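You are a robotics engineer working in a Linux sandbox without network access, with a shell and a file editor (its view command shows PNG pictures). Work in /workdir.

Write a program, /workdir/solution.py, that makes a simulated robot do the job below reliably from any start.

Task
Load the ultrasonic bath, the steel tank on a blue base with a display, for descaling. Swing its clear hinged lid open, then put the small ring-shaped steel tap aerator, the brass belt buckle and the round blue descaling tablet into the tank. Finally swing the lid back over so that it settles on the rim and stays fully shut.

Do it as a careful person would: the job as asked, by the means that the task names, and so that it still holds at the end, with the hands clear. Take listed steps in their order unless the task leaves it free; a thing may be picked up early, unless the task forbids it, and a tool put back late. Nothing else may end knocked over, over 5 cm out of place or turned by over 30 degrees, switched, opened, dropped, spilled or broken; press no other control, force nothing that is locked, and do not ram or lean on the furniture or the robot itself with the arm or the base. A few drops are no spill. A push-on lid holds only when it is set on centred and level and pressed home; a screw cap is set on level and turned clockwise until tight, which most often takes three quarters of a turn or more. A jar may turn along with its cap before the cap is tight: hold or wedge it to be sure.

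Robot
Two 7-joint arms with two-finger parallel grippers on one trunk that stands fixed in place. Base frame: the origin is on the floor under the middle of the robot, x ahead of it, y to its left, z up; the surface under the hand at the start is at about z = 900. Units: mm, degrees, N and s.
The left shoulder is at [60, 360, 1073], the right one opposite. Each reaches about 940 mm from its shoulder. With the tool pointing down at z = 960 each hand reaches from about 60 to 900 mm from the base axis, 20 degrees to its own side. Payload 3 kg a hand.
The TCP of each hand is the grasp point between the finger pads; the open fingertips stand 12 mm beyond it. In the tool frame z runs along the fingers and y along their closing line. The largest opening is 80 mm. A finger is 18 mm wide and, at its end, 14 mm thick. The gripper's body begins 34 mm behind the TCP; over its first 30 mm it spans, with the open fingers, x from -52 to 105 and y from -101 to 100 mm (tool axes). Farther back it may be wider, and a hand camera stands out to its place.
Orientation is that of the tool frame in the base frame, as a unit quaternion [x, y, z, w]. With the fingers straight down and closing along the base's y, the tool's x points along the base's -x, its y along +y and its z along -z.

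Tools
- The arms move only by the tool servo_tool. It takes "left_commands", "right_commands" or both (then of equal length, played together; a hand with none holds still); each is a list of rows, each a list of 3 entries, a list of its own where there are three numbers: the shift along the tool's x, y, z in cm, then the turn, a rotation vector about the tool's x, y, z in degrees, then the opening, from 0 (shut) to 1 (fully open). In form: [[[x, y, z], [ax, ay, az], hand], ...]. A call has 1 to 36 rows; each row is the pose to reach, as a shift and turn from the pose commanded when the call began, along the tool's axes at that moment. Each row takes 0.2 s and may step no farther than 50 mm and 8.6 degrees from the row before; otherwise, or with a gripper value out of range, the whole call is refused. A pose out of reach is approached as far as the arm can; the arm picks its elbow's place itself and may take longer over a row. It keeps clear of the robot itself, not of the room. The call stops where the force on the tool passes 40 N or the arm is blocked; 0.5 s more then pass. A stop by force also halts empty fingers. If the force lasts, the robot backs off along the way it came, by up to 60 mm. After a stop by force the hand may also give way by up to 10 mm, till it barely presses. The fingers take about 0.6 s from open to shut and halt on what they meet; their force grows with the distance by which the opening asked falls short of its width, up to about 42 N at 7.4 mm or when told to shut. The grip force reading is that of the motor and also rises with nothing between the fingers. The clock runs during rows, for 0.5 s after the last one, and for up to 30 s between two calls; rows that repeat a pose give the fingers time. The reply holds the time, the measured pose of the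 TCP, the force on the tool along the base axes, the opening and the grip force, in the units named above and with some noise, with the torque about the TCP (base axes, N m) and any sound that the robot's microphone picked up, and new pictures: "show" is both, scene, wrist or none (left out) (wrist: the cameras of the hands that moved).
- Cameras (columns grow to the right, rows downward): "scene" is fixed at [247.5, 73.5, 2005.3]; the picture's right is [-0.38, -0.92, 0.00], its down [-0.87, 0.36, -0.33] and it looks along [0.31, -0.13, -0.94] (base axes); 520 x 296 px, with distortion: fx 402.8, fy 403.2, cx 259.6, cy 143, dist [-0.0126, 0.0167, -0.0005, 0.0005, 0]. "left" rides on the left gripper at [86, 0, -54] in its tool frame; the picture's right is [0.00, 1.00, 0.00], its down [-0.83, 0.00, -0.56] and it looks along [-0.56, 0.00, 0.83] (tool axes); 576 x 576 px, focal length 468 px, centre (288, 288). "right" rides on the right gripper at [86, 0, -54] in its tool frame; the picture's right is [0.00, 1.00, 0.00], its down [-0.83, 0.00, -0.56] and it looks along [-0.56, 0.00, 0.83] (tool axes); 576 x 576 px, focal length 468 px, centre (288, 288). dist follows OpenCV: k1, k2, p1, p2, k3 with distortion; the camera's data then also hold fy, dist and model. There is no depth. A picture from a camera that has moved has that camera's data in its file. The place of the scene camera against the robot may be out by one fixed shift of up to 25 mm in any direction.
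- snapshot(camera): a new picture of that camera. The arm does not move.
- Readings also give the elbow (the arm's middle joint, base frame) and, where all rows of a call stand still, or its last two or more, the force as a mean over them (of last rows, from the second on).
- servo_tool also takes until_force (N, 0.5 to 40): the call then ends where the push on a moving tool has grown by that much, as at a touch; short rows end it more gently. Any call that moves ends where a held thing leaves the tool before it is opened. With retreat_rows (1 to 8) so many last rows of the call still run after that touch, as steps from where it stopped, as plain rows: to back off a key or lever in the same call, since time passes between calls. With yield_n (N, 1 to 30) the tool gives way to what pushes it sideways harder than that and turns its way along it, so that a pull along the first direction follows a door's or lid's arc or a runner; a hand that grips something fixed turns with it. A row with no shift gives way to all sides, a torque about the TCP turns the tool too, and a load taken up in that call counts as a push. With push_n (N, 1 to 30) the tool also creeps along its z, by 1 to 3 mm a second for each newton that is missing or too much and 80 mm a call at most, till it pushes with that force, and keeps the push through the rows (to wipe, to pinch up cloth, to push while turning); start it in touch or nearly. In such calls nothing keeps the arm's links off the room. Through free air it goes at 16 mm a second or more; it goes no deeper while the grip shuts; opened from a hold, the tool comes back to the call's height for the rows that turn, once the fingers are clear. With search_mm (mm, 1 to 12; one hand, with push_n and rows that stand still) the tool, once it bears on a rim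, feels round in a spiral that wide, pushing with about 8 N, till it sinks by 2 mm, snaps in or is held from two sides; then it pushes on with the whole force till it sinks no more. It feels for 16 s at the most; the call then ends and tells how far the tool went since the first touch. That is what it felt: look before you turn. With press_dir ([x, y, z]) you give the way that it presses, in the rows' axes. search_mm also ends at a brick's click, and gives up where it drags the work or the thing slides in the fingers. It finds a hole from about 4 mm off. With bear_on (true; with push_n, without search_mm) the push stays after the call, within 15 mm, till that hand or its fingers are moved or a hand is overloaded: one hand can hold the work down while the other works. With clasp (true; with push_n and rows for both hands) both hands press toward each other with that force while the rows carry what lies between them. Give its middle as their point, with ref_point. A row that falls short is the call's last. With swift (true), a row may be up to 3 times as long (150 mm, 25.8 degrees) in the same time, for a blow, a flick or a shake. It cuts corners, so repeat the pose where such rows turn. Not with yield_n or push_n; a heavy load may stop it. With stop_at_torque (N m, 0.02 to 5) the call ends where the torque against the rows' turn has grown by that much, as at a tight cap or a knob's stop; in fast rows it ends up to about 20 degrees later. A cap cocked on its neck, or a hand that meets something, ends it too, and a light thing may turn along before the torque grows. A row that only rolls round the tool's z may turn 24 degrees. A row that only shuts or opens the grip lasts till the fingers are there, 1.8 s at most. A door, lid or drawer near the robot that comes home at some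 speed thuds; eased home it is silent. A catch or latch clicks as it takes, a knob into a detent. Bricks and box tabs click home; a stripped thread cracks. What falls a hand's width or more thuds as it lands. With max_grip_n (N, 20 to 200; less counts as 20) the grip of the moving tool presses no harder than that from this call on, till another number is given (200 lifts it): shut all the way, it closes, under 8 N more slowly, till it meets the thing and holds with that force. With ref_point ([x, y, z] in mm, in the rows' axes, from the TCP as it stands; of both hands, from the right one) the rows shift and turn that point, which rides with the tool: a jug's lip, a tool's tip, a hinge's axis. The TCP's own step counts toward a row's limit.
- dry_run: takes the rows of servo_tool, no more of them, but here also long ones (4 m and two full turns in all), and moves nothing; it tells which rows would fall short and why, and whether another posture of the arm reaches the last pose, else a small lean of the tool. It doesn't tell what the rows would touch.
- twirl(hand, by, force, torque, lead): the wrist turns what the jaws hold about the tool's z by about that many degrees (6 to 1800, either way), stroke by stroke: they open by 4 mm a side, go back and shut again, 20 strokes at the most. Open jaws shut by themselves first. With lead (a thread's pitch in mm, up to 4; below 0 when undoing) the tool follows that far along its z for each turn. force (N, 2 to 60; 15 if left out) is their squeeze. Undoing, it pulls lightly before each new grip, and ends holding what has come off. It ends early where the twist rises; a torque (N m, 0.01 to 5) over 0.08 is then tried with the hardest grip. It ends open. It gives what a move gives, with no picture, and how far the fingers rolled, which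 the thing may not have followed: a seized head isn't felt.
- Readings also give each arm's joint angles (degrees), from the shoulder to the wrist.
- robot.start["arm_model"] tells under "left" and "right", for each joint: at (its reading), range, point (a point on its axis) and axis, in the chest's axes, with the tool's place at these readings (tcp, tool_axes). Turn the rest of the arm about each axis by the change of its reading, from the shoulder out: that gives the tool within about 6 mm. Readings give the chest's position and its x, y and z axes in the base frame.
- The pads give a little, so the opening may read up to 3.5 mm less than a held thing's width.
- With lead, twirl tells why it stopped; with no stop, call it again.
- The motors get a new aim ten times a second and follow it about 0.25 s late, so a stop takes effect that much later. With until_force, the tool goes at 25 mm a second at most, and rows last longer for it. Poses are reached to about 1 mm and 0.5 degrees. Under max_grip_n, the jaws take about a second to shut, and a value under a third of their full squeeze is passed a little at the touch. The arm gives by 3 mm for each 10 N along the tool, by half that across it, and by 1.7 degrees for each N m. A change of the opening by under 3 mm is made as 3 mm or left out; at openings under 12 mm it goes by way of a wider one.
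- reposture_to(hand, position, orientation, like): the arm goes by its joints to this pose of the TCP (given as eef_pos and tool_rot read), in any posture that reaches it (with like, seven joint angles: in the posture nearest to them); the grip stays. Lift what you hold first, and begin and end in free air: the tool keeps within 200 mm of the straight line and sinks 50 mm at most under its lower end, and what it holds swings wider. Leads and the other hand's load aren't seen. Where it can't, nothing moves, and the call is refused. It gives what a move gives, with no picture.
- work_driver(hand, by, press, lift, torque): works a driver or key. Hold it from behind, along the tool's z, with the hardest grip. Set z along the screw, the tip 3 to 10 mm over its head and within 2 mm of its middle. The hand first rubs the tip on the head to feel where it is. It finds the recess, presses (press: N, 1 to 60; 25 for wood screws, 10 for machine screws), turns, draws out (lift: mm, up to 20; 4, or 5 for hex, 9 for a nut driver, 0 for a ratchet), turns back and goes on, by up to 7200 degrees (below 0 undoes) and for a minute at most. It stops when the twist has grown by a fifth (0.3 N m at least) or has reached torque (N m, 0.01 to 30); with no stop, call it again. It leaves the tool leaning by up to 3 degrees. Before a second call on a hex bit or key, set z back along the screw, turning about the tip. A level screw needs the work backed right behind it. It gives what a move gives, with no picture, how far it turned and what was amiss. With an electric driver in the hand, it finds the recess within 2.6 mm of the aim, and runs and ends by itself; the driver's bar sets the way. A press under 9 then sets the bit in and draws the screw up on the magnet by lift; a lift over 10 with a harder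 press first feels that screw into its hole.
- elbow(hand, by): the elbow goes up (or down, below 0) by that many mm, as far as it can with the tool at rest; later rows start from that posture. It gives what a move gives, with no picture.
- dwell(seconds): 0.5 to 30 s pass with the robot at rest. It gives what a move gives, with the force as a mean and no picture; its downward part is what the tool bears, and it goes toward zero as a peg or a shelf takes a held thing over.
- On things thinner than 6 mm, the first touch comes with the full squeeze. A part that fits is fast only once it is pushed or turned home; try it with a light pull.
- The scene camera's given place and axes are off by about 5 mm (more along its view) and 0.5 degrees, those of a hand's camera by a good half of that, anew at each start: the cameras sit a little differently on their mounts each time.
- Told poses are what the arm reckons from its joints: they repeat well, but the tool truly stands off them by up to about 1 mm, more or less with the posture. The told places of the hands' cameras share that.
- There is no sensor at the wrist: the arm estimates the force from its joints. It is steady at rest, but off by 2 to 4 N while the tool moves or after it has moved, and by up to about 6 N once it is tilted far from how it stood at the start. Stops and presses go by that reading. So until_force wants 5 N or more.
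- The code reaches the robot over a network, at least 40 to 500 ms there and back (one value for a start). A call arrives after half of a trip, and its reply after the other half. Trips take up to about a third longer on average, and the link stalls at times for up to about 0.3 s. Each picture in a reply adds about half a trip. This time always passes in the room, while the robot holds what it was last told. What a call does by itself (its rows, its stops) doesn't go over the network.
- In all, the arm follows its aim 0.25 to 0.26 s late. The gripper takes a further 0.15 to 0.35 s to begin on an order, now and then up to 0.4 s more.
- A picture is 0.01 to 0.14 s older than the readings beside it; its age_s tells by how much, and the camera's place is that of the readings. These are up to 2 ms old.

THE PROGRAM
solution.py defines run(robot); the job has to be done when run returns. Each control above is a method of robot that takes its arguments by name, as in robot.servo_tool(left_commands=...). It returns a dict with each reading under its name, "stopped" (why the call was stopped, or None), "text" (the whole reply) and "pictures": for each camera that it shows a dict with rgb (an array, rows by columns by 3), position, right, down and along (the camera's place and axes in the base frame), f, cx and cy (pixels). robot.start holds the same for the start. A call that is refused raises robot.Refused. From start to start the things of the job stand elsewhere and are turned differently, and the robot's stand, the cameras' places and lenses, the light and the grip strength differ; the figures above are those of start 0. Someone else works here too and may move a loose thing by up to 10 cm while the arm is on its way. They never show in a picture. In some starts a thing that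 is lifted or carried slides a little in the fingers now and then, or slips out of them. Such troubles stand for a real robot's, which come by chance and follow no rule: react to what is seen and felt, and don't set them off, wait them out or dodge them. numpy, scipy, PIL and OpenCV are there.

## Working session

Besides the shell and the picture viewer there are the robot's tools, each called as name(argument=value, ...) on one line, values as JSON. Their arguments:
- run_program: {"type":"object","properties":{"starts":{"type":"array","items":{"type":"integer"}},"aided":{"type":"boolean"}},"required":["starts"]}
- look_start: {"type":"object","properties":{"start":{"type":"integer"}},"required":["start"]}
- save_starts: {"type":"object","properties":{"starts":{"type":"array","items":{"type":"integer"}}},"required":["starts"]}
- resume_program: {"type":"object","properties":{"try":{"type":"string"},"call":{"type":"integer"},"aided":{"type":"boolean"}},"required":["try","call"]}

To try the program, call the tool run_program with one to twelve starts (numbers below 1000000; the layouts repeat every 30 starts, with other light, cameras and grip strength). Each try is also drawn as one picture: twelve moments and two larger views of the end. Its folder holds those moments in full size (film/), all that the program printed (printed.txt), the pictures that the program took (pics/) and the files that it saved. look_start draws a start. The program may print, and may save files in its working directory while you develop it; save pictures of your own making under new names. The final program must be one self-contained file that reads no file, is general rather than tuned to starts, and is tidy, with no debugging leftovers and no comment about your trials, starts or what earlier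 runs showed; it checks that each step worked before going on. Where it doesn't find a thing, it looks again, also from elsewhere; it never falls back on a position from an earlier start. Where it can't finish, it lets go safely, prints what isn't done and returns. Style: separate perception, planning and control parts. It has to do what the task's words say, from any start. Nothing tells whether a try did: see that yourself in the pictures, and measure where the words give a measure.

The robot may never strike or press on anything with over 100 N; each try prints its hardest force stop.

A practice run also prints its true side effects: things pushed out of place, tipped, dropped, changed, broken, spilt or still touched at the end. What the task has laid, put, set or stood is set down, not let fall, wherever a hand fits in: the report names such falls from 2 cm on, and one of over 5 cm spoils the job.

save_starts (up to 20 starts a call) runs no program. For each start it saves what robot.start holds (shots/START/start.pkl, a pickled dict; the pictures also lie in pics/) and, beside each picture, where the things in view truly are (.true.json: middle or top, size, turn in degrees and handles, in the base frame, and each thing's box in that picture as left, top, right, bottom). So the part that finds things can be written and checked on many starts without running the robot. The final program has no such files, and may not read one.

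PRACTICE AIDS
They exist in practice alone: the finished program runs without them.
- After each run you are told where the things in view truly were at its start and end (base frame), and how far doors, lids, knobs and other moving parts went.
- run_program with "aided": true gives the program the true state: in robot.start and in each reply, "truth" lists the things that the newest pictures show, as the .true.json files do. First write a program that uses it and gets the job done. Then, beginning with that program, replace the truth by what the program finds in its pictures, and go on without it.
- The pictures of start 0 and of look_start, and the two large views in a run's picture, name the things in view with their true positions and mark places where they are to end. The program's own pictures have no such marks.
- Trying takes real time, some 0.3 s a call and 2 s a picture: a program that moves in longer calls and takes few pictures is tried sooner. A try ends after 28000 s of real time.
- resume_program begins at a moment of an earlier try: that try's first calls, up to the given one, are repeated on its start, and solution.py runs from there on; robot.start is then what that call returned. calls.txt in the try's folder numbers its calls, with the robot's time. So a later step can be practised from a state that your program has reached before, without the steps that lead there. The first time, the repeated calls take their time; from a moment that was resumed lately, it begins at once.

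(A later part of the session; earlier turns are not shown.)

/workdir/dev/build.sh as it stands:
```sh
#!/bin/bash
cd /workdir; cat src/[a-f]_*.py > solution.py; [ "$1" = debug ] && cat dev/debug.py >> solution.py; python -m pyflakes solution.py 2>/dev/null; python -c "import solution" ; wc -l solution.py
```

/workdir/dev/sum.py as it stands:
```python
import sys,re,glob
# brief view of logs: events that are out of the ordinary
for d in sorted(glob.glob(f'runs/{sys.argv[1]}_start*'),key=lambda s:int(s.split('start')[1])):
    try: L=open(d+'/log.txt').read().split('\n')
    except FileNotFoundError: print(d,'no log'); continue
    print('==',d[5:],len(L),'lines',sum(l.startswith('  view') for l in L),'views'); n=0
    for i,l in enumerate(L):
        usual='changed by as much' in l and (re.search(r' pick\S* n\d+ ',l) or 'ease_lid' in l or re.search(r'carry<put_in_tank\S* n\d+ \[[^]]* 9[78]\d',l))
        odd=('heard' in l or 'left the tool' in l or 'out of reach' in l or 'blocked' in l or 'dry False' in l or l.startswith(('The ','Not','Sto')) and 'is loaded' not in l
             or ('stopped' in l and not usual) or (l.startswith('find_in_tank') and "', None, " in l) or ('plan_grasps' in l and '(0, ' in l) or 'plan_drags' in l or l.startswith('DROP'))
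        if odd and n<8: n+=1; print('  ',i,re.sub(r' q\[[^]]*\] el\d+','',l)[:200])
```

resume_program(try="038_start28", call=88, aided=true)

```text
start 28: the program ran to its end; ended at 405 s after 72 calls; force stops 0; side effects: none; picture: runs/041_start28/film.png
truly, at the start (base frame, mm): ultrasonic bath lid middle [695.0, -20.0, 1041.0], turned to -0.0 degrees (shut 0.0, open 105.0); tap aerator middle [680.0, 138.0, 908.0], turned 69.0 degrees; ultrasonic bath top [700.0, -20.0, 954.0], turned -90.0 degrees; brass belt buckle middle [511.0, 0.0, 904.0], turned -70.0 degrees; descaling tablet middle [316.0, -242.0, 908.0], turned -91.0 degrees
truly, at the end (base frame, mm): ultrasonic bath lid middle [691.0, -18.0, 1041.0], turned to -0.0 degrees (shut 0.0, open 105.0); tap aerator middle [673.0, 37.0, 962.0], turned 157.0 degrees; ultrasonic bath top [696.0, -18.0, 954.0], turned -90.0 degrees; brass belt buckle middle [679.0, -64.0, 958.0], turned -90.0 degrees; descaling tablet middle [696.0, 16.0, 973.0], turned 179.0 degrees; nail brush middle [460.0, 460.0, 917.0], turned -75.0 degrees; battery tester button middle [526.0, -434.0, 927.0], slid to -0.0 (shut 0.0, open 3.0); battery charger refresh button middle [525.0, -300.0, 925.0], slid to -0.0 (shut 0.0, open 3.0); battery tester middle [560.0, -460.0, 919.0], turned -90.0 degrees; sponge middle [500.0, 250.0, 916.0]; battery charger middle [580.0, -300.0, 918.0], turned -90.0 degrees; wind-up torch crank middle [518.0, -658.0, 966.0], turned to 0.0 degrees (shut 0.0, open 360.0); wind-up torch switch switch middle [559.0, -601.0, 941.0], turned to -0.0 degrees (shut 0.0, open 20.0); yellow sponge middle [640.0, 460.0, 916.0]; wind-up torch middle [551.0, -635.0, 920.0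], turned -104.0 degrees
truly, parts that move: ultrasonic bath lid turns from 0 (shut) to 105 (open) degrees: -0 at the start, -0 to 101.9 on the way, -0 at the end; battery charger refresh button slides from 0 (shut) to 3 (open) mm: -0 at the start, -0 to -0 on the way, -0 at the end; battery tester button slides from 0 (shut) to 3 (open) mm: -0 at the start, -0 to -0 on the way, -0 at the end; ultrasonic bath start button slides from 0 (shut) to 3 (open) mm: -0 at the start, -0 to -0 on the way, -0 at the end; left top drawer slides from 0 (shut) to 380 (open) mm: 0 at the start, 0 to 0 on the way, 0 at the end; ultrasonic bath time button slides from 0 (shut) to 3 (open) mm: -0 at the start, -0 to -0 on the way, -0 at the end; wind-up torch crank turns from 0 (shut) to 360 (open) degrees: 0 at the start, 0 to 0 on the way, 0 at the end; wind-up torch switch switch turns from 0 (shut) to 20 (open) degrees: -0 at the start, -0 to -0 on the way, -0 at the end
The result True
```

```bash
cd /workdir && sed -E 's/ q\[[^]]*\] el[0-9]+//' runs/041_start28/log.txt | cut -c1-240 | sed -n 22,70p
```

```text
find_on_counter (0.6s): ('descaling tablet', [], ([315.0, -199.0, 919.0], -179.0, 90))
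find_on_counter (0.5s): ('descaling tablet', [], ([315.0, -199.0, 919.0], -179.0, 90))
find_on_counter (0.5s): ('descaling tablet', [], ([315.0, -199.0, 919.0], -179.0, 90))
  t285 l park<take<look_round<searches n11 [ 390.9  401.1 1250.4] [-0.  0.  0.] F[-0.8, 0.2, 0.1] w79.7 
  t287 r look_from<look_round<searches<locate n7 [ 430.6 -199.8 1329.1] [  0. -12.  -0.] F[-0.6, -1.2, -0.3] w80.0 
  view 7
find_on_counter (0.7s): ('descaling tablet', ['[ 314.  -196.5  900. ] yaw5 0.69'], ([315.0, -199.0, 919.0], -179.0, 90))
  t292 r look_from<look_at<spot_near n8 [ 270.4 -196.6 1120.2] [-0.  0.  0.] F[-0.7, -0.4, -2.2] w80.0 
  view 8
find_on_counter (0.1s): ('descaling tablet', ['[ 315.3 -197.7  900. ] yaw5 0.71'], ([315.0, -199.0, 919.0], -179.0, 90))
  t294 r look_from<measure_height<locate<load n4 [ 270.   -76.  1120.1] [-0.  0. -0.] F[-0.9, -0.3, -1.7] w80.0 
  view 9
see_again (0.0s): ('[ 314.9 -197.7  900. ] yaw-2 0.74', ([315.0, -199.0, 919.0], -179.0, 90))
triangulate (0.0s): ('[ 315.3 -197.7  900. ] yaw5 0.71', ([315.0, -199.0, 919.0], -179.0, 90))
plan_grasps (0.1s): (36, [(array([ 5., -0.,  0.]), 16.0), (array([-85.,  -0.,   0.]), 38.0), (array([95., -0.,  0.]), 38.0)])
  dry True [ 315.3 -197.7  919. ] [ 5. -0.  0.]
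plan_deposits (1.2s): (804, array([ 2. , 30. , 86.3]))
  dry True [699.   11.  986.3] [ 0. -0. 15.]
  t300 r hover_over<pick<load n5 [ 316.1 -198.4 1119.1] [ 5. -0.  0.] F[-1.6, 0.0, -2.1] w35.9 
  t306 r hover_over<pick<load n6 [ 315.5 -197.4  985.5] [ 5.  0. -0.] F[0.6, -1.8, 0.4] w35.9 
  view 10
see_again (0.0s): ('[ 315.6 -198.4  900. ] yaw-2 0.73', ([315.0, -199.0, 919.0], -179.0, 90))
  t311 r pick<load n4 [ 315.2 -198.8  927.2] [ 5.  0. -0.] F[-1.0, -1.2, -0.2] w35.9 
  t314 r pick<load n8 [ 316.2 -197.6  919. ] [ 5.  0. -0.] F[-1.9, -0.7, -0.4] w35.9 
  t316 r set_fingers<grip<pick<load n3 [ 316.2 -197.6  919. ] [ 5.  0. -0.] F[-0.7, -0.4, -0.5] w15.6 
  t320 r carry<put_in_tank<load n19 [ 532.3  -19.2 1135.2] [ 0. -0.  0.] F[0.4, -0.7, -1.4] w15.6 
  view 11
find_bath (0.1s): (array([701.5, -17.8,  -0.4]), [777.0, -20.0, 1046.0])
  t326 r carry<put_in_tank<load n17 [ 703.7   10.1 1007.5] [-1.  0. 15.] F[-1.0, 0.4, -0.8] w15.6 
  t329 r carry<put_in_tank<load n9 [703.2  12.  984.8] [ 0. -0. 15.] F[0.0, -0.1, -1.2] w15.6 
  t330 r set_fingers<put_in_tank<load n3 [703.3  12.  984.8] [ 0. -0. 15.] F[0.0, -0.2, -1.0] w25.6 
  t334 r put_in_tank<load n11 [ 703.6   12.6 1077.7] [ 0. -0. 15.] F[-0.7, 1.8, -1.2] w25.6 
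  t335 r withdraw<load n2 [ 703.7   12.7 1077.6] [ 0.  0. 15.] F[-0.6, 1.9, -1.3] w25.6 
  t337 r withdraw<load n7 [ 632.    13.4 1120.8] [-0. -0.  0.] F[-0.2, 0.0, -1.0] w79.6 
  t341 r look_from<seen_in_tank<load n14 [ 651.5  -29.5 1134.9] [85. -0. -0.] F[-0.3, -0.5, -2.3] w79.6 
  view 12
  t344 r withdraw<seen_in_tank<load n2 [ 651.4  -29.4 1134.9] [85. -0. -0.] F[-0.3, -0.4, -2.2] w79.6 
  t348 r withdraw<seen_in_tank<load n15 [ 631.2  -29.3 1119.9] [ 0.  0. -0.] F[-0.1, 0.0, -1.1] w79.6 
find_in_tank (0.3s): [('tap', '[678.   38.2 954. ] yaw0 0.63', ([678.0, 36.0, 962.0], 156.0, 0)), ('bel', '[684.  -67.8 954. ] yaw89 0.84', ([684.0, -67.0, 958.0], -90.0, 0)), ('des', '[703.5  20.7 954. ] yaw0 0.64', ([700.0, 15.0, 973.0], 
The result True
  t352 r park<take<swing_lid n13 [ 390.1 -399.6 1250.7] [-0. -0.  0.] F[-0.7, -0.2, -2.7] w79.6 
  t357 r look_from<bath_views n12 [ 539.2  -16.9 1135. ] [-1.  0. -0.] F[-1.1, -0.7, -2.8] w79.6 
  view 13
find_bath (0.1s): (array([701.4, -17.8,  -0.3]), [777.0, -20.0, 1046.0])
measure_lid (0.1s): (None, 101.9)
  t360 r look_from<bath_views n6 [ 500.9  -16.9 1300.3] [-0. 14.  0.] F[-1.3, -0.3, -0.6] w79.6 
  view 14
find_bath (0.1s): (array([699.7, -16.7,  -0.2]), [777.0, -20.0, 1046.0])
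measure_lid (0.2s): (104.25, 101.9)
```

```bash
cd /workdir && dev/build.sh debug && rm -rf src_v6 && cp -r src src_v6
```

```text
1383 solution.py
```

run_program(starts=[28,29,20,59,58], aided=true)

```text
start 28: the program ran to its end; ended at 318 s after 117 calls; force stops 0; side effects: none; picture: runs/042_start28/film.png
truly, at the start (base frame, mm): ultrasonic bath lid middle [695.0, -20.0, 1041.0], turned to -0.0 degrees (shut 0.0, open 105.0); tap aerator middle [680.0, 138.0, 908.0], turned 69.0 degrees; ultrasonic bath top [700.0, -20.0, 954.0], turned -90.0 degrees; brass belt buckle middle [511.0, 0.0, 904.0], turned -70.0 degrees; descaling tablet middle [316.0, -242.0, 908.0], turned -91.0 degrees
truly, at the end (base frame, mm): ultrasonic bath lid middle [688.0, -18.0, 1041.0], turned to -0.0 degrees (shut 0.0, open 105.0); tap aerator middle [668.0, 38.0, 962.0], turned 158.0 degrees; ultrasonic bath top [693.0, -18.0, 954.0], turned -90.0 degrees; brass belt buckle middle [678.0, -65.0, 958.0], turned -90.0 degrees; descaling tablet middle [698.0, 18.0, 962.0], turned -93.0 degrees; nail brush middle [460.0, 460.0, 917.0], turned -75.0 degrees; battery tester button middle [526.0, -434.0, 927.0], slid to -0.0 (shut 0.0, open 3.0); battery charger refresh button middle [525.0, -300.0, 925.0], slid to -0.0 (shut 0.0, open 3.0); battery tester middle [560.0, -460.0, 919.0], turned -90.0 degrees; sponge middle [500.0, 250.0, 916.0]; battery charger middle [580.0, -300.0, 918.0], turned -90.0 degrees; wind-up torch crank middle [518.0, -658.0, 966.0], turned to 0.0 degrees (shut 0.0, open 360.0); wind-up torch switch switch middle [559.0, -601.0, 941.0], turned to -0.0 degrees (shut 0.0, open 20.0); yellow sponge middle [640.0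, 460.0, 916.0]; wind-up torch middle [551.0, -635.0, 920.0], turned -104.0 degrees
truly, parts that move: ultrasonic bath lid turns from 0 (shut) to 105 (open) degrees: -0 at the start, -0 to 102.3 on the way, -0 at the end; battery charger refresh button slides from 0 (shut) to 3 (open) mm: -0 at the start, -0 to -0 on the way, -0 at the end; ultrasonic bath start button slides from 0 (shut) to 3 (open) mm: -0 at the start, -0 to -0 on the way, -0 at the end; ultrasonic bath time button slides from 0 (shut) to 3 (open) mm: -0 at the start, -0 to -0 on the way, -0 at the end; left top drawer slides from 0 (shut) to 380 (open) mm: 0 at the start, 0 to 0 on the way, 0 at the end; crank washer crank turns from 0 (shut) to 360 (open) degrees: 0 at the start, 0 to 0 on the way, 0 at the end; wind-up torch crank turns from 0 (shut) to 360 (open) degrees: 0 at the start, 0 to 0 on the way, 0 at the end; wind-up torch switch switch turns from 0 (shut) to 20 (open) degrees: -0 at the start, -0 to -0 on the way, -0 at the end
The bath is loaded and its lid is shut.

start 29: the program ran to its end; ended at 424 s after 180 calls; force stops 0; side effects: descaling tablet was let fall 2 cm into its place; picture: runs/042_start29/film.png
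truly, at the start (base frame, mm): ultrasonic bath lid middle [745.0, 80.0, 1041.0], turned to -0.0 degrees (shut 0.0, open 105.0); tap aerator middle [386.0, 275.0, 908.0], turned -50.0 degrees; ultrasonic bath top [750.0, 80.0, 954.0], turned -90.0 degrees; brass belt buckle middle [585.0, 107.0, 904.0], turned 32.0 degrees; descaling tablet middle [300.0, -194.0, 908.0], turned -48.0 degrees
truly, at the end (base frame, mm): ultrasonic bath lid middle [743.0, 81.0, 1041.0], turned to -0.0 degrees (shut 0.0, open 105.0); tap aerator middle [732.0, 137.0, 962.0], turned 16.0 degrees; brass belt buckle middle [733.0, 35.0, 958.0], turned 88.0 degrees; descaling tablet middle [756.0, 114.0, 962.0], turned -49.0 degrees; wind-up torch crank middle [568.0, -558.0, 966.0], turned to 0.0 degrees (shut 0.0, open 360.0); sponge middle [550.0, 350.0, 916.0]; battery tester button middle [576.0, -334.0, 927.0], slid to -0.0 (shut 0.0, open 3.0); nail brush middle [510.0, 560.0, 917.0], turned -75.0 degrees; wind-up torch switch switch middle [609.0, -501.0, 941.0], turned to -0.0 degrees (shut 0.0, open 20.0); battery tester middle [610.0, -360.0, 919.0], turned -90.0 degrees; wind-up torch middle [601.0, -535.0, 920.0], turned -104.0 degrees; battery charger refresh button middle [575.0, -200.0, 925.0], slid to -0.0 (shut 0.0, open 3.0); yellow duster middle [387.0, 119.0, 901.0], its own corners [[256.0, 235.0, 901.0], [268.0, -4.0, 901.0], [510.0, 6.0, 901.0], [498.0, 245.0, 901.0]], 100% lying open
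truly, parts that move: ultrasonic bath lid turns from 0 (shut) to 105 (open) degrees: -0 at the start, -0 to 101.7 on the way, -0 at the end; battery charger refresh button slides from 0 (shut) to 3 (open) mm: -0 at the start, -0 to -0 on the way, -0 at the end; battery tester button slides from 0 (shut) to 3 (open) mm: -0 at the start, -0 to -0 on the way, -0 at the end; wind-up torch crank turns from 0 (shut) to 360 (open) degrees: 0 at the start, 0 to 0 on the way, 0 at the end; wind-up torch switch switch turns from 0 (shut) to 20 (open) degrees: -0 at the start, -0 to -0 on the way, -0 at the end; ultrasonic bath time button slides from 0 (shut) to 3 (open) mm: -0 at the start, -0 to -0 on the way, -0 at the end; ultrasonic bath start button slides from 0 (shut) to 3 (open) mm: -0 at the start, -0 to -0 on the way, -0 at the end; left top drawer slides from 0 (shut) to 380 (open) mm: 0 at the start, 0 to 0 on the way, 0 at the end
The bath is loaded and its lid is shut.

start 20: the program ran to its end; ended at 282 s after 118 calls; force stops 0; side effects: none; picture: runs/042_start20/film.png
truly, at the start (base frame, mm): ultrasonic bath lid middle [695.0, 80.0, 1041.0], turned to -0.0 degrees (shut 0.0, open 105.0); tap aerator middle [419.0, 264.0, 908.0], turned -151.0 degrees; ultrasonic bath top [700.0, 80.0, 954.0], turned -90.0 degrees; brass belt buckle middle [633.0, 269.0, 904.0], turned 124.0 degrees; descaling tablet middle [370.0, -279.0, 908.0], turned -168.0 degrees
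truly, at the end (base frame, mm): ultrasonic bath lid middle [692.0, 82.0, 1041.0], turned to -0.0 degrees (shut 0.0, open 105.0); tap aerator middle [671.0, 139.0, 962.0], turned 125.0 degrees; ultrasonic bath top [697.0, 82.0, 954.0], turned -90.0 degrees; brass belt buckle middle [679.0, 36.0, 958.0], turned -180.0 degrees; descaling tablet middle [700.0, 114.0, 962.0], turned -169.0 degrees; wind-up torch crank middle [517.0, -558.0, 966.0], turned to 0.0 degrees (shut 0.0, open 360.0); sponge middle [500.0, 350.0, 916.0]; battery tester button middle [526.0, -334.0, 927.0], slid to -0.0 (shut 0.0, open 3.0); wind-up torch switch switch middle [559.0, -501.0, 941.0], turned to -0.0 degrees (shut 0.0, open 20.0); nail brush middle [460.0, 560.0, 917.0], turned -75.0 degrees; battery tester middle [560.0, -360.0, 919.0], turned -90.0 degrees; wind-up torch middle [551.0, -535.0, 920.0], turned -104.0 degrees; battery charger refresh button middle [525.0, -200.0, 925.0], slid to -0.0 (shut 0.0, open 3.0); battery charger middle [580.0, -200.0, 918.0], turned -90.0 degrees; ultrasonic bath time button middle [599.0, 152.0, 946.0], slid to -0.0 (shut 0.0, open 3.0); yellow sponge middle [640.0, 560.0, 916.0]
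truly, parts that move: ultrasonic bath lid turns from 0 (shut) to 105 (open) degrees: -0 at the start, -0 to 102.3 on the way, -0 at the end; ultrasonic bath time button slides from 0 (shut) to 3 (open) mm: -0 at the start, -0 to -0 on the way, -0 at the end; battery charger refresh button slides from 0 (shut) to 3 (open) mm: -0 at the start, -0 to -0 on the way, -0 at the end; battery tester button slides from 0 (shut) to 3 (open) mm: -0 at the start, -0 to -0 on the way, -0 at the end; wind-up torch crank turns from 0 (shut) to 360 (open) degrees: 0 at the start, 0 to 0 on the way, 0 at the end; wind-up torch switch switch turns from 0 (shut) to 20 (open) degrees: -0 at the start, -0 to -0 on the way, -0 at the end; ultrasonic bath start button slides from 0 (shut) to 3 (open) mm: -0 at the start, -0 to -0 on the way, -0 at the end; tea towel holder bottom arm turns from 0 (shut) to 80 (open) degrees: 8 at the start, 8 to 8 on the way, 8 at the end
The bath is loaded and its lid is shut.

start 59: the program ran to its end; ended at 362 s after 138 calls; force stops 0; side effects: none; picture: runs/042_start59/film.png
truly, at the start (base frame, mm): ultrasonic bath lid middle [745.0, 80.0, 1041.0], turned to -0.0 degrees (shut 0.0, open 105.0); tap aerator middle [386.0, 275.0, 908.0], turned -50.0 degrees; ultrasonic bath top [750.0, 80.0, 954.0], turned -90.0 degrees; brass belt buckle middle [585.0, 107.0, 904.0], turned 31.0 degrees; descaling tablet middle [300.0, -194.0, 908.0], turned -48.0 degrees; battery charger refresh button middle [575.0, -200.0, 925.0], slid to -0.0 (shut 0.0, open 3.0)
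truly, at the end (base frame, mm): ultrasonic bath lid middle [743.0, 82.0, 1041.0], turned to -0.0 degrees (shut 0.0, open 105.0); ultrasonic bath top [748.0, 82.0, 954.0], turned -90.0 degrees; brass belt buckle middle [734.0, 34.0, 958.0], turned 88.0 degrees; descaling tablet middle [755.0, 122.0, 962.0], turned -47.0 degrees; wind-up torch crank middle [567.0, -558.0, 966.0], turned to 0.0 degrees (shut 0.0, open 360.0); sponge middle [550.0, 350.0, 916.0]; battery tester button middle [576.0, -334.0, 927.0], slid to -0.0 (shut 0.0, open 3.0); wind-up torch switch switch middle [609.0, -501.0, 941.0], turned to -0.0 degrees (shut 0.0, open 20.0); battery tester middle [610.0, -360.0, 919.0], turned -90.0 degrees; wind-up torch middle [601.0, -535.0, 920.0], turned -104.0 degrees; battery charger refresh button middle [575.0, -200.0, 925.0], slid to -0.0 (shut 0.0, open 3.0); yellow duster middle [387.0, 118.0, 901.0], its own corners [[256.0, 235.0, 901.0], [268.0, -4.0, 901.0], [510.0, 6.0, 901.0], [498.0, 245.0, 901.0]], 100% lying open
truly, parts that move: ultrasonic bath lid turns from 0 (shut) to 105 (open) degrees: -0 at the start, -0 to 102.1 on the way, -0 at the end; battery charger refresh button slides from 0 (shut) to 3 (open) mm: -0 at the start, -0 to -0 on the way, -0 at the end; battery tester button slides from 0 (shut) to 3 (open) mm: -0 at the start, -0 to -0 on the way, -0 at the end; wind-up torch crank turns from 0 (shut) to 360 (open) degrees: 0 at the start, 0 to 0 on the way, 0 at the end; wind-up torch switch switch turns from 0 (shut) to 20 (open) degrees: -0 at the start, -0 to -0 on the way, -0 at the end; ultrasonic bath start button slides from 0 (shut) to 3 (open) mm: -0 at the start, -0 to -0 on the way, -0 at the end; ultrasonic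 bath time button slides from 0 (shut) to 3 (open) mm: -0 at the start, -0 to -0 on the way, -0 at the end; left top drawer slides from 0 (shut) to 380 (open) mm: 0 at the start, 0 to 0 on the way, 0 at the end
The bath is loaded and its lid is shut.

start 58: the program ran to its end; ended at 309 s after 112 calls; force stops 0; side effects: none; picture: runs/042_start58/film.png
truly, at the start (base frame, mm): ultrasonic bath lid middle [695.0, -20.0, 1041.0], turned to -0.0 degrees (shut 0.0, open 105.0); tap aerator middle [680.0, 138.0, 908.0], turned 69.0 degrees; ultrasonic bath top [700.0, -20.0, 954.0], turned -90.0 degrees; brass belt buckle middle [511.0, 0.0, 904.0], turned -70.0 degrees; descaling tablet middle [316.0, -242.0, 908.0], turned -91.0 degrees; tea towel holder bottom arm middle [856.0, 66.0, 1557.0], turned to 8.0 degrees (shut 0.0, open 80.0)
truly, at the end (base frame, mm): ultrasonic bath lid middle [690.0, -19.0, 1041.0], turned to -0.0 degrees (shut 0.0, open 105.0); tap aerator middle [670.0, 35.0, 962.0], turned 159.0 degrees; ultrasonic bath top [695.0, -19.0, 954.0], turned -90.0 degrees; brass belt buckle middle [679.0, -66.0, 958.0], turned -90.0 degrees; descaling tablet middle [699.0, 15.0, 962.0], turned -100.0 degrees; nail brush middle [460.0, 460.0, 917.0], turned -75.0 degrees; battery tester button middle [526.0, -434.0, 927.0], slid to -0.0 (shut 0.0, open 3.0); battery charger refresh button middle [525.0, -300.0, 925.0], slid to -0.0 (shut 0.0, open 3.0); battery tester middle [560.0, -460.0, 919.0], turned -90.0 degrees; sponge middle [500.0, 250.0, 916.0]; battery charger middle [580.0, -300.0, 918.0], turned -90.0 degrees; wind-up torch crank middle [517.0, -658.0, 966.0], turned to 0.0 degrees (shut 0.0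, open 360.0); wind-up torch switch switch middle [559.0, -601.0, 941.0], turned to -0.0 degrees (shut 0.0, open 20.0); yellow sponge middle [640.0, 460.0, 916.0]; wind-up torch middle [551.0, -635.0, 920.0], turned -104.0 degrees
truly, parts that move: ultrasonic bath lid turns from 0 (shut) to 105 (open) degrees: -0 at the start, -0 to 101.5 on the way, -0 at the end; tea towel holder bottom arm turns from 0 (shut) to 80 (open) degrees: 8 at the start, 8 to 8 on the way, 8 at the end; battery charger refresh button slides from 0 (shut) to 3 (open) mm: -0 at the start, -0 to -0 on the way, -0 at the end; ultrasonic bath start button slides from 0 (shut) to 3 (open) mm: -0 at the start, -0 to -0 on the way, -0 at the end; ultrasonic bath time button slides from 0 (shut) to 3 (open) mm: -0 at the start, -0 to -0 on the way, -0 at the end; crank washer crank turns from 0 (shut) to 360 (open) degrees: 0 at the start, 0 to 0 on the way, 0 at the end; battery tester button slides from 0 (shut) to 3 (open) mm: -0 at the start, -0 to -0 on the way, -0 at the end; wind-up torch crank turns from 0 (shut) to 360 (open) degrees: 0 at the start, 0 to 0 on the way, 0 at the end
The bath is loaded and its lid is shut.
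```

```bash
cd /workdir && python dev/sum.py 042; grep -nE "plan_|dry|see_again|find_on_counter|find_in_tank|stopped|heard" runs/042_start29/log.txt | sed -E 's/ q\[[^]]*\] el[0-9]+//' | cut -c1-190 | sed -n 1,110p
```

```text
== 042_start20 155 lines 25 views
== 042_start28 152 lines 24 views
== 042_start29 225 lines 33 views
   56   t102 l carry<put_in_tank<load n16 [ 703.9  131.2 1078.6] [-0.  0. 24.] F[-0.7, -0.2, -0.5] w21.7 ['left hand out of reach, approached as far as the arm can: row 8 (row 8: joint 1 at its end (1 is at
   60   t114 l carry<put_back<load n20 [386.6 275.1 916.5] [-90.   0.   0.] F[-0.2, -1.3, 0.2] w21.7 ["stopped in row 20 (left hand): the force on the tool changed by as much as was asked; the commanded pos
   106 plan_drags (0.4s): (66, (array([-9.6, 54.2,  0. ]), array([ 0., -0.,  0.])))
   111   t213 l drag<load n9 [586.3 108.3 920.8] [ 0. -0.  0.] F[0.9, -1.1, 0.9] w0.0 ["stopped in row 9 (left hand): the force on the tool changed by as much as was asked; the commanded pose now lies on the
   124 plan_drags (0.5s): (96, (array([-9.6, 54.2,  0. ]), array([ 0., -0.,  0.])))
   129   t250 l drag<load n9 [578.4 159.4 920.9] [ 0. -0.  0.] F[0.3, -0.5, 1.3] w0.0 ["stopped in row 9 (left hand): the force on the tool changed by as much as was asked; the commanded pose now lies on the
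== 042_start58 149 lines 24 views
== 042_start59 184 lines 28 views
   70 plan_drags (0.4s): (66, (array([-9.6, 54.2,  0. ]), array([ 0., -0.,  0.])))
   75   t148 l drag<load n9 [583.7 107.  920.5] [-0. -0.  0.] F[-1.1, 0.9, 1.6] w0.0 ["stopped in row 9 (left hand): the force on the tool changed by as much as was asked; the commanded pose now lies on the
   86 plan_drags (0.5s): (107, (array([-9.6, 54.2,  0. ]), array([ 0., -0.,  0.])))
   91   t178 l drag<load n9 [576.8 156.3 920.7] [ 0. -0. -0.] F[-0.7, -0.1, 0.2] w0.0 ["stopped in row 9 (left hand): the force on the tool changed by as much as was asked; the commanded pose now lies on th
36:find_on_counter (0.7s): ('tap aerator', [], ([386.0, 275.0, 908.0], -50.0, 0))
37:find_on_counter (0.5s): ('tap aerator', ['[387.5 277.5 900. ] yaw0 0.88'], ([386.0, 275.0, 908.0], -50.0, 0))
38:find_on_counter (0.6s): ('tap aerator', [], ([386.0, 275.0, 908.0], -50.0, 0))
42:find_on_counter (0.1s): ('tap aerator', ['[387. 276. 900.] yaw0 0.90'], ([386.0, 275.0, 908.0], -50.0, 0))
43:plan_grasps (1.2s): (339, [(array([-90.,  -0.,   0.]), 24.0), (array([90., -0.,  0.]), 24.0), (array([-75.,  -0.,   0.]), 24.0)])
44:  dry True [387.  276.  915.5] [-90.  -0.   0.]
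45:plan_deposits (1.2s): (674, array([-25. ,  48. ,  79.5]))
46:  dry True [725.1 129.1 979.5] [ 0. -0. 24.]
50:see_again (0.0s): ('[386.5 275.  900. ] yaw0 0.88', ([386.0, 275.0, 908.0], -50.0, 0))
61:  t114 l carry<put_back<load n20 [386.6 275.1 916.5] [-90.   0.   0.] F[-0.2, -1.3, 0.2] w21.7 ["stopped in row 20 (left hand): the force on the tool changed by as much as was asked; the 
69:find_on_counter (0.1s): ('tap aerator', ['[388. 277. 900.] yaw0 0.90'], ([387.0, 276.0, 908.0], -70.0, 0))
72:see_again (0.0s): ('[387.5 277.  900. ] yaw0 0.94', ([387.0, 276.0, 908.0], -70.0, 0))
74:plan_grasps (1.5s): (341, [(array([-90.,  -0.,   0.]), 24.0), (array([90., -0.,  0.]), 24.0), (array([-75.,  -0.,   0.]), 24.0)])
75:  dry True [388.  277.  915.5] [-90.  -0.   0.]
76:plan_deposits (1.4s): (674, array([-25. ,  48. ,  79.5]))
77:  dry True [735.7 130.  979.5] [-0. -0. 24.]
81:see_again (0.0s): ('[386.5 275.5 900. ] yaw0 0.89', ([387.0, 276.0, 908.0], -70.0, 0))
98:find_in_tank (0.4s): [('tap', '[735.2 137.3 954. ] yaw0 0.73', ([733.0, 137.0, 962.0], 17.0, 0))]
99:find_on_counter (2.5s): ('belt buckle', ['[584.5 105.  900. ] yaw29 0.80'], ([585.0, 107.0, 904.0], 32.0, 0))
100:find_on_counter (2.5s): ('belt buckle', ['[589.  110.5 900. ] yaw27 0.51'], ([585.0, 107.0, 904.0], 32.0, 0))
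101:find_on_counter (2.5s): ('belt buckle', ['[585.5 109.  900. ] yaw26 0.60'], ([585.0, 107.0, 904.0], 32.0, 0))
105:find_on_counter (0.5s): ('belt buckle', ['[586.  108.5 900. ] yaw26 0.68'], ([585.0, 107.0, 904.0], 32.0, 0))
106:plan_grasps (0.4s): (19, [(array([-6., -0.,  0.]), 60.0), (array([-19.,  10.,  -0.]), 60.0), (array([-6., 10.,  0.]), 60.0)])
107:plan_drags (0.4s): (66, (array([-9.6, 54.2,  0. ]), array([ 0., -0.,  0.])))
108:  dry True [576.4 162.7 922. ] [ 0. -0.  0.]
112:  t213 l drag<load n9 [586.3 108.3 920.8] [ 0. -0.  0.] F[0.9, -1.1, 0.9] w0.0 ["stopped in row 9 (left hand): the force on the tool changed by as much as was asked; the commanded pose n
119:find_on_counter (0.5s): ('belt buckle', ['[579. 160. 900.] yaw30 0.73'], ([578.0, 158.0, 904.0], 35.0, 0))
123:find_on_counter (0.5s): ('belt buckle', ['[578.5 159.5 900. ] yaw30 0.66'], ([578.0, 158.0, 904.0], 35.0, 0))
124:plan_grasps (0.4s): (40, [(array([-2., -0.,  0.]), 60.0), (array([-15.,  -0.,   0.]), 60.0), (array([-28.,  -0.,   0.]), 60.0)])
125:plan_drags (0.5s): (96, (array([-9.6, 54.2,  0. ]), array([ 0., -0.,  0.])))
126:  dry True [568.9 213.7 922. ] [ 0. -0.  0.]
130:  t250 l drag<load n9 [578.4 159.4 920.9] [ 0. -0.  0.] F[0.3, -0.5, 1.3] w0.0 ["stopped in row 9 (left hand): the force on the tool changed by as much as was asked; the commanded pose n
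137:find_on_counter (0.5s): ('belt buckle', ['[572.5 211.  900. ] yaw31 0.72'], ([571.0, 208.0, 904.0], 38.0, 0))
141:find_on_counter (0.5s): ('belt buckle', ['[573.  210.5 900. ] yaw31 0.65'], ([571.0, 208.0, 904.0], 38.0, 0))
142:plan_grasps (0.5s): (102, [(array([-59.,  -0.,   0.]), 48.0), (array([121.,  -0.,   0.]), 48.0), (array([-59.,  -0.,   0.]), 48.0)])
143:  dry True [573.  210.5 912. ] [-59.  -0.   0.]
144:plan_deposits (1.5s): (264, array([-16., -42.,  82.]))
145:  dry True [733.9  39.4 982. ] [ -0.  -0. -21.]
149:see_again (0.1s): ('[571.  207.5 900. ] yaw39 0.72', ([571.0, 208.0, 904.0], 38.0, 0))
151:  t289 l pick<load n11 [570.9 208.1 912.5] [-59.   0.   0.] F[0.7, -1.9, -0.3] w68.0 ["stopped in row 9 (left hand): the force on the tool changed by as much as was asked; the commanded 
166:find_in_tank (0.4s): [('tap', '[736.1 136.9 954. ] yaw0 0.75', ([733.0, 137.0, 962.0], 17.0, 0)), ('bel', '[738.6  34.9 954. ] yaw88 0.74', ([735.0, 33.0, 958.0], 89.0, 0))]
167:find_on_counter (0.8s): ('descaling tablet', ['[ 300.  -194.5  900. ] yaw0 0.96'], ([300.0, -194.0, 908.0], -48.0, 0))
168:find_on_counter (0.6s): ('descaling tablet', [], ([300.0, -194.0, 908.0], -48.0, 0))
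169:find_on_counter (0.6s): ('descaling tablet', [], ([300.0, -194.0, 908.0], -48.0, 0))
173:find_on_counter (0.1s): ('descaling tablet', ['[ 299.5 -194.5  900. ] yaw0 0.95', '[ 295.1 -194.7  900. ] yaw88 0.63'], ([300.0, -194.0, 908.0], -48.0, 0))
174:plan_grasps (0.6s): (177, [(array([  0., -10.,   0.]), 38.0), (array([-15., -10.,   0.]), 38.0), (array([ 15., -10.,  -0.]), 38.0)])
175:  dry True [ 299.5 -194.5  915.5] [  0. -10.   0.]
176:plan_deposits (0.7s): (164, array([ 2. , 30. , 91.4]))
177:  dry True [753.3 111.9 991.4] [-0. 12. 15.]
181:see_again (0.0s): ('[ 299.  -194.5  900. ] yaw0 0.94', ([300.0, -194.0, 908.0], -48.0, 0))
198:find_in_tank (0.4s): [('tap', '[735.2 138.  954. ] yaw0 0.70', ([733.0, 137.0, 962.0], 17.0, 0)), ('bel', '[736.7  33.  954. ] yaw90 0.86', ([735.0, 33.0, 958.0], 89.0, 0)), ('des', '[75
216:  t408 l ease_lid_down<move_tab<swing_lid n23 [ 660.9   82.6 1052.5] [-0. 64. -0.] F[1.3, 1.2, -0.8] w59.9 ["stopped in row 4 (left hand): the force on the tool changed by as much as was
217:  t411 l ease_lid_down<move_tab<swing_lid n22 [ 660.    82.6 1045. ] [-0. 65. -0.] F[2.1, -0.6, -0.1] w59.9 ["stopped in row 12 (left hand): the force on the tool changed by as much as w
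218:  t413 l ease_lid_down<move_tab<swing_lid n15 [ 660.    82.6 1044.9] [-1. 65.  0.] F[2.3, -0.2, -0.9] w59.9 ["stopped in row 5 (left hand): the force on the tool changed by as much as wa
```

```bash
cd /workdir && sed -n 28,96p runs/042_start29/log.txt | cut -c1-420; sed -n 178,197p runs/042_start29/log.txt | cut -c1-300
```

```text
  t53 r look_from<look_round<survey n7 [ 430.  -199.8 1330.3] [ -0. -12.   0.] F[1.2, -0.4, -1.4] w79.9 q[ 26 -16  -4  95   4 111  23] el1399 
  view 6
  t55 r park<take<look_round<survey n7 [ 390.9 -400.5 1250.9] [ 0. -0. -0.] F[-0.3, 0.6, 0.6] w79.9 q[ 20 -42 -18 128 -12  93   6] el1360 
  t58 l look_from<look_round<survey n8 [ 429.7  169.7 1329.4] [  0. -11.   0.] F[0.2, -0.7, 0.8] w79.9 q[ 74 -19 -38  94  -5 111  37] el1393 
  view 7
  t60 l park<take<look_round<survey n8 [ 389.7  400.2 1249.4] [-0. -0. -0.] F[0.4, -1.5, 0.3] w79.9 q[ 58 -57 -36 126 -30 103  28] el1302 
  t64 l look_from<look_round<survey n11 [ 460.9   29.6 1328.6] [ 0.  3. -0.] F[0.2, -1.1, -0.6] w79.9 q[ 75  -6 -32  87  -5  96  43] el1395 
  view 8
find_on_counter (0.7s): ('tap aerator', [], ([386.0, 275.0, 908.0], -50.0, 0))
find_on_counter (0.5s): ('tap aerator', ['[387.5 277.5 900. ] yaw0 0.88'], ([386.0, 275.0, 908.0], -50.0, 0))
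find_on_counter (0.6s): ('tap aerator', [], ([386.0, 275.0, 908.0], -50.0, 0))
  t69 l park<take<look_at<spot_near n11 [ 391.4  401.2 1252.1] [-0.  0.  0.] F[0.6, -0.7, -0.1] w79.9 q[ 58 -57 -36 126 -30 103  28] el1303 
  t72 l look_from<look_at<spot_near<searches n6 [ 312.1  277.  1119.6] [0. 0. 0.] F[2.4, -1.6, 0.4] w79.9 q[ 57 -64 -28 155 -25  86  46] el1276 
  view 9
find_on_counter (0.1s): ('tap aerator', ['[387. 276. 900.] yaw0 0.90'], ([386.0, 275.0, 908.0], -50.0, 0))
plan_grasps (1.2s): (339, [(array([-90.,  -0.,   0.]), 24.0), (array([90., -0.,  0.]), 24.0), (array([-75.,  -0.,   0.]), 24.0)])
  dry True [387.  276.  915.5] [-90.  -0.   0.]
plan_deposits (1.2s): (674, array([-25. ,  48. ,  79.5]))
  dry True [725.1 129.1 979.5] [ 0. -0. 24.]
  t79 l hover_over<pick<load n14 [ 387.2  276.2 1120.4] [-90.   0.  -0.] F[0.6, -0.6, -0.6] w44.0 q[ 83 -68 -48 144 -43  94 -33] el1241 
  t85 l hover_over<pick<load n6 [387.5 276.3 985.3] [-90.  -0.   0.] F[0.8, -1.8, 0.2] w44.0 q[ 81 -68 -65 157 -59  79 -30] el1221 
  view 10
see_again (0.0s): ('[386.5 275.  900. ] yaw0 0.88', ([386.0, 275.0, 908.0], -50.0, 0))
  t89 l pick<load n4 [385.9 275.  922.8] [-90.  -0.   0.] F[0.7, -0.7, -1.0] w44.0 q[ 82 -65 -76 160 -68  71 -28] el1225 
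  t91 l pick<load n7 [386.6 274.5 916. ] [-90.   0.  -0.] F[-0.2, -0.9, 0.0] w44.0 q[ 83 -65 -78 160 -70  71 -28] el1221 
  t93 l set_fingers<grip<pick<load n3 [386.6 274.6 916. ] [-90.   0.  -0.] F[-0.2, -0.9, -0.6] w23.1 q[ 83 -65 -78 160 -70  71 -28] el1221 
  t99 l carry<put_in_tank<load n22 [ 585.9   81.8 1134.8] [-0. -0. -0.] F[0.2, -1.9, 0.1] w23.1 q[ 141  -19 -105  101  -19   75   41] el1365 
  view 11
find_bath (0.2s): (array([751.3,  81.9,  -0.4]), [826.0, 80.0, 1046.0])
  t102 l carry<put_in_tank<load n16 [ 703.9  131.2 1078.6] [-0.  0. 24.] F[-0.7, -0.2, -0.5] w21.7 q[164 -65 -91  68 -83 117  48] el1206 ['left hand out of reach, approached as far as the arm can: row 8 (row 8: joint 1 at its end (1 is at the shoulder); short by 23.0 mm and 0.0 degrees)']
  t103 l set_fingers<grip<carry<put_in_tank<load n3 [ 703.7  130.7 1079. ] [-0.  0. 24.] F[-0.9, -0.9, -0.1] w21.7 q[164 -65 -91  68 -83 117  48] el1206 
  t105 l carry<put_back<load n8 [ 682.   130.9 1119.6] [-0. -0. -0.] F[0.3, -1.0, -0.4] w21.7 q[148 -71 -76  80 -73 106  53] el1195 
  t110 l carry<put_back<load n19 [386.4 275.2 985. ] [-90.  -0.   0.] F[0.6, -0.4, 0.0] w21.7 q[ 87 -82 -67 156 -66  91 -24] el1150 
  t114 l carry<put_back<load n20 [386.6 275.1 916.5] [-90.   0.   0.] F[-0.2, -1.3, 0.2] w21.7 q[ 86 -80 -80 160 -77  85 -24] el1140 ["stopped in row 20 (left hand): the force on the tool changed by as much as was asked; the commanded pose now lies on the row's line, as far along as the tool got"]
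  t116 l set_fingers<grip<carry<put_back<load n3 [386.6 275.1 916.5] [-90.   0.   0.] F[-0.4, -1.2, 0.1] w21.7 q[ 86 -80 -80 160 -77  85 -24] el1140 
  t118 l set_fingers<put_back<load n3 [386.6 275.1 916.5] [-90.  -0.   0.] F[-0.3, -1.2, 0.0] w43.7 q[ 86 -80 -80 160 -77  85 -24] el1140 
  t120 l withdraw<load n8 [ 386.5  274.9 1078.1] [-90.   0.   0.] F[1.9, -0.6, -0.9] w43.7 q[ 90 -80 -54 148 -54  99 -25] el1178 
  t124 l withdraw<load n16 [ 386.5  275.5 1119.7] [ 0. -0.  0.] F[0.1, -1.5, -0.7] w79.7 q[ 74 -60 -44 145 -37  87  51] el1281 
  t126 l park<take<look_at<spot_near n6 [ 390.3  400.3 1250.1] [-0.  0. -0.] F[0.8, -1.0, -0.2] w79.7 q[ 69 -64 -38 125 -36 109  36] el1269 
  t129 l look_from<look_at<spot_near<searches n6 [ 312.   276.8 1119.9] [ 0. -0.  0.] F[1.5, -1.0, 0.2] w79.7 q[ 57 -64 -28 155 -25  86  46] el1277 
  view 12
find_on_counter (0.1s): ('tap aerator', ['[388. 277. 900.] yaw0 0.90'], ([387.0, 276.0, 908.0], -70.0, 0))
  t131 l look_from<measure_height<locate<load n4 [ 310.9  156.4 1119.1] [ 0. -0.  0.] F[-0.2, -0.1, -0.9] w79.7 q[ 67 -47 -23 150 -17  76  56] el1344 
  view 13
see_again (0.0s): ('[387.5 277.  900. ] yaw0 0.94', ([387.0, 276.0, 908.0], -70.0, 0))
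triangulate (0.0s): ('[388. 277. 900.] yaw0 0.90', ([387.0, 276.0, 908.0], -70.0, 0))
plan_grasps (1.5s): (341, [(array([-90.,  -0.,   0.]), 24.0), (array([90., -0.,  0.]), 24.0), (array([-75.,  -0.,   0.]), 24.0)])
  dry True [388.  277.  915.5] [-90.  -0.   0.]
plan_deposits (1.4s): (674, array([-25. ,  48. ,  79.5]))
  dry True [735.7 130.  979.5] [-0. -0. 24.]
  t138 l hover_over<pick<load n14 [ 389.3  277.1 1120.8] [-90.   0.  -0.] F[1.0, -0.2, -0.6] w44.8 q[ 80 -65 -47 144 -41  91 -36] el1258 
  t145 l hover_over<pick<load n6 [387.6 276.9 985.3] [-90.  -0.   0.] F[1.4, -1.0, -0.1] w44.8 q[ 78 -64 -63 158 -56  75 -33] el1246 
  view 14
see_again (0.0s): ('[386.5 275.5 900. ] yaw0 0.89', ([387.0, 276.0, 908.0], -70.0, 0))
  t148 l pick<load n4 [387.5 275.6 923.5] [-90.  -0.   0.] F[0.7, 0.0, 0.8] w44.8 q[ 81 -60 -75 160 -65  67 -30] el1251 
  t151 l pick<load n8 [386.4 275.2 915.3] [-90.  -0.   0.] F[0.3, -2.0, 0.2] w44.8 q[ 81 -59 -76 161 -66  65 -29] el1253 
  t153 l set_fingers<grip<pick<load n3 [386.3 275.2 915.3] [-90.  -0.   0.] F[0.2, -2.0, 0.1] w21.8 q[ 81 -59 -76 161 -66  65 -29] el1253 
  t158 l carry<put_in_tank<load n22 [ 585.1   82.1 1135.3] [-1.  0.  0.] F[0.5, -0.1, -0.8] w21.8 q[ 96  19 -76 101  18  75  15] el1366 
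  view 15
find_bath (0.2s): (array([750.2,  81.3,  -0.4]), [826.0, 80.0, 1046.0])
  t163 l carry<put_in_tank<load n16 [ 734.3  129.7 1000.9] [-0.  0. 24.] F[-0.7, -1.4, 0.4] w21.8 q[ 59  54 -57  69  20  81  10] el1220 
  t165 l carry<put_in_tank<load n9 [734.8 129.4 977.9] [-0.  0. 24.] F[-0.6, -1.7, -0.6] w21.8 q[ 59  56 -57  71  22  79  10] el1211 
  t167 l set_fingers<put_in_tank<load n3 [734.8 129.3 977.9] [-0. -0. 24.] F[0.8, 0.5, 2.0] w31.8 q[ 59  56 -57  71  22  79   9] el1211 
  t170 l put_in_tank<load n12 [ 734.5  130.3 1078.1] [-0. -0. 24.] F[-0.9, -1.3, -1.0] w31.8 q[ 56  52 -57  60  18  90   9] el1234 
  t171 l withdraw<load n2 [ 734.5  130.2 1077.9] [-0. -0. 24.] F[-1.0, -1.4, -1.0] w31.8 q[ 56  52 -57  60  18  90   9] el1234 
  t174 l withdraw<load n7 [ 680.6  130.  1120.5] [-0.  0.  0.] F[-0.2, -1.2, -0.3] w79.9 q[ 67  32 -62  84  28  80   4] el1320 
  t177 l look_from<seen_in_tank<load n14 [ 700.3   94.1 1134.7] [-85.   0.  -1.] F[-0.7, -1.0, 0.0] w79.9 q[ 52  33 -43  71  22  84 -74] el1307 
  view 16
  t179 l withdraw<seen_in_tank<load n2 [ 700.3   94.  1134.7] [-85.   0.  -1.] F[-0.7, -1.0, 0.0] w79.9 q[ 52  33 -43  71  22  84 -74] el1307 
  t333 r hover_over<pick<load n3 [ 300.2 -194.7 1120.2] [ -0. -10.  -0.] F[0.5, 0.1, 0.0] w58.0 q[ 28 -44   3 149   7  83  28] el1359 
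  t339 r hover_over<pick<load n6 [ 298.7 -193.6  985.1] [  0. -10.   0.] F[0.1, -1.9, 0.2] w58.0 q[ 28 -36   4 164   9  60  26] el1377 
  view 26
see_again (0.0s): ('[ 299.  -194.5  900. ] yaw0 0.94', ([300.0, -194.0, 908.0], -48.0, 0))
  t343 r pick<load n4 [ 299.3 -194.2  923.9] [ -0. -10.   0.] F[0.3, 1.0, 0.4] w58.0 q[ 28 -27   5 168  11  47  25] el1392 
  t345 r pick<load n8 [ 299.2 -194.7  914.9] [  0. -10.   0.] F[0.5, 1.0, -0.2] w58.0 q[ 28 -25   5 169  11  45  24] el1394 
  t347 r set_fingers<grip<pick<load n3 [ 299.2 -194.7  914.8] [  0. -10.  -0.] F[1.0, -0.2, 0.5] w36.5 q[ 28 -25   5 169  10  45  24] el1394 
  t353 r carry<put_in_tank<load n23 [ 587.1   83.4 1133.7] [-0. -0. -0.] F[-0.2, -1.3, -0.3] w36.5 q[32 26 11 74 -5 81 43] el1323 
  view 27
find_bath (0.2s): (array([749.7,  80.5,  -0.4]), [826.0, 80.0, 1046.0])
  t357 r carry<put_in_tank<load n16 [ 752.   110.8 1013.8] [-0. 12. 15.] F[-0.9, -0.5, 1.5] w36.5 q[27 51 10 56 -2 55 32] el1209 
  t360 r carry<put_in_tank<load n10 [751.8 110.3 989.7] [-0. 12. 15.] F[-0.8, -0.1, 1.7] w36.5 q[27 52 10 57 -2 53 32] el1204 
  t361 r set_fingers<put_in_tank<load n3 [751.8 110.4 989.9] [-1. 12. 15.] F[0.1, 0.4, 1.2] w46.5 q[28 52 10 57 -2 53 33] el1204 
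  t364 r put_in_tank<load n10 [ 751.4  110.4 1078.2] [-1. 12. 15.] F[-0.2, -0.3, -0.2] w46.5 q[28 51 10 45 -2 66 33] el1207 
  t365 r withdraw<load n2 [ 751.5  110.2 1077.8] [-1. 12. 15.] F[-0.2, -0.3, -0.4] w46.5 q[28 51 10 45 -2 66 33] el1207 
  t367 r withdraw<load n7 [ 680.3  110.9 1119.4] [-0. 10.  0.] F[-0.7, 0.2, 0.6] w79.5 q[ 35  43   6  50 -11  80  41] el1247 
  t371 r look_from<seen_in_tank<load n14 [ 699.6   68.3 1136.2] [ 85.   1. -10.] F[0.1, 2.5, 0.3] w79.5 q[ 26  40  17  53 -18  80 -44] el1263 
  view 28
  t372 r withdraw<seen_in_tank<load n2 [ 699.5   68.5 1136.2] [ 85.   1. -10.] F[0.1, 2.6, 0.4] w79.5 q[ 26  40  17  53 -18  80 -44] el1263 
  t376 r withdraw<seen_in_tank<load n15 [ 679.7   68.9 1119.6] [-0. -0.  0.] F[-0.3, 0.8, 0.0] w79.5 q[32 46  7 43 -5 92 36] el1234 
```

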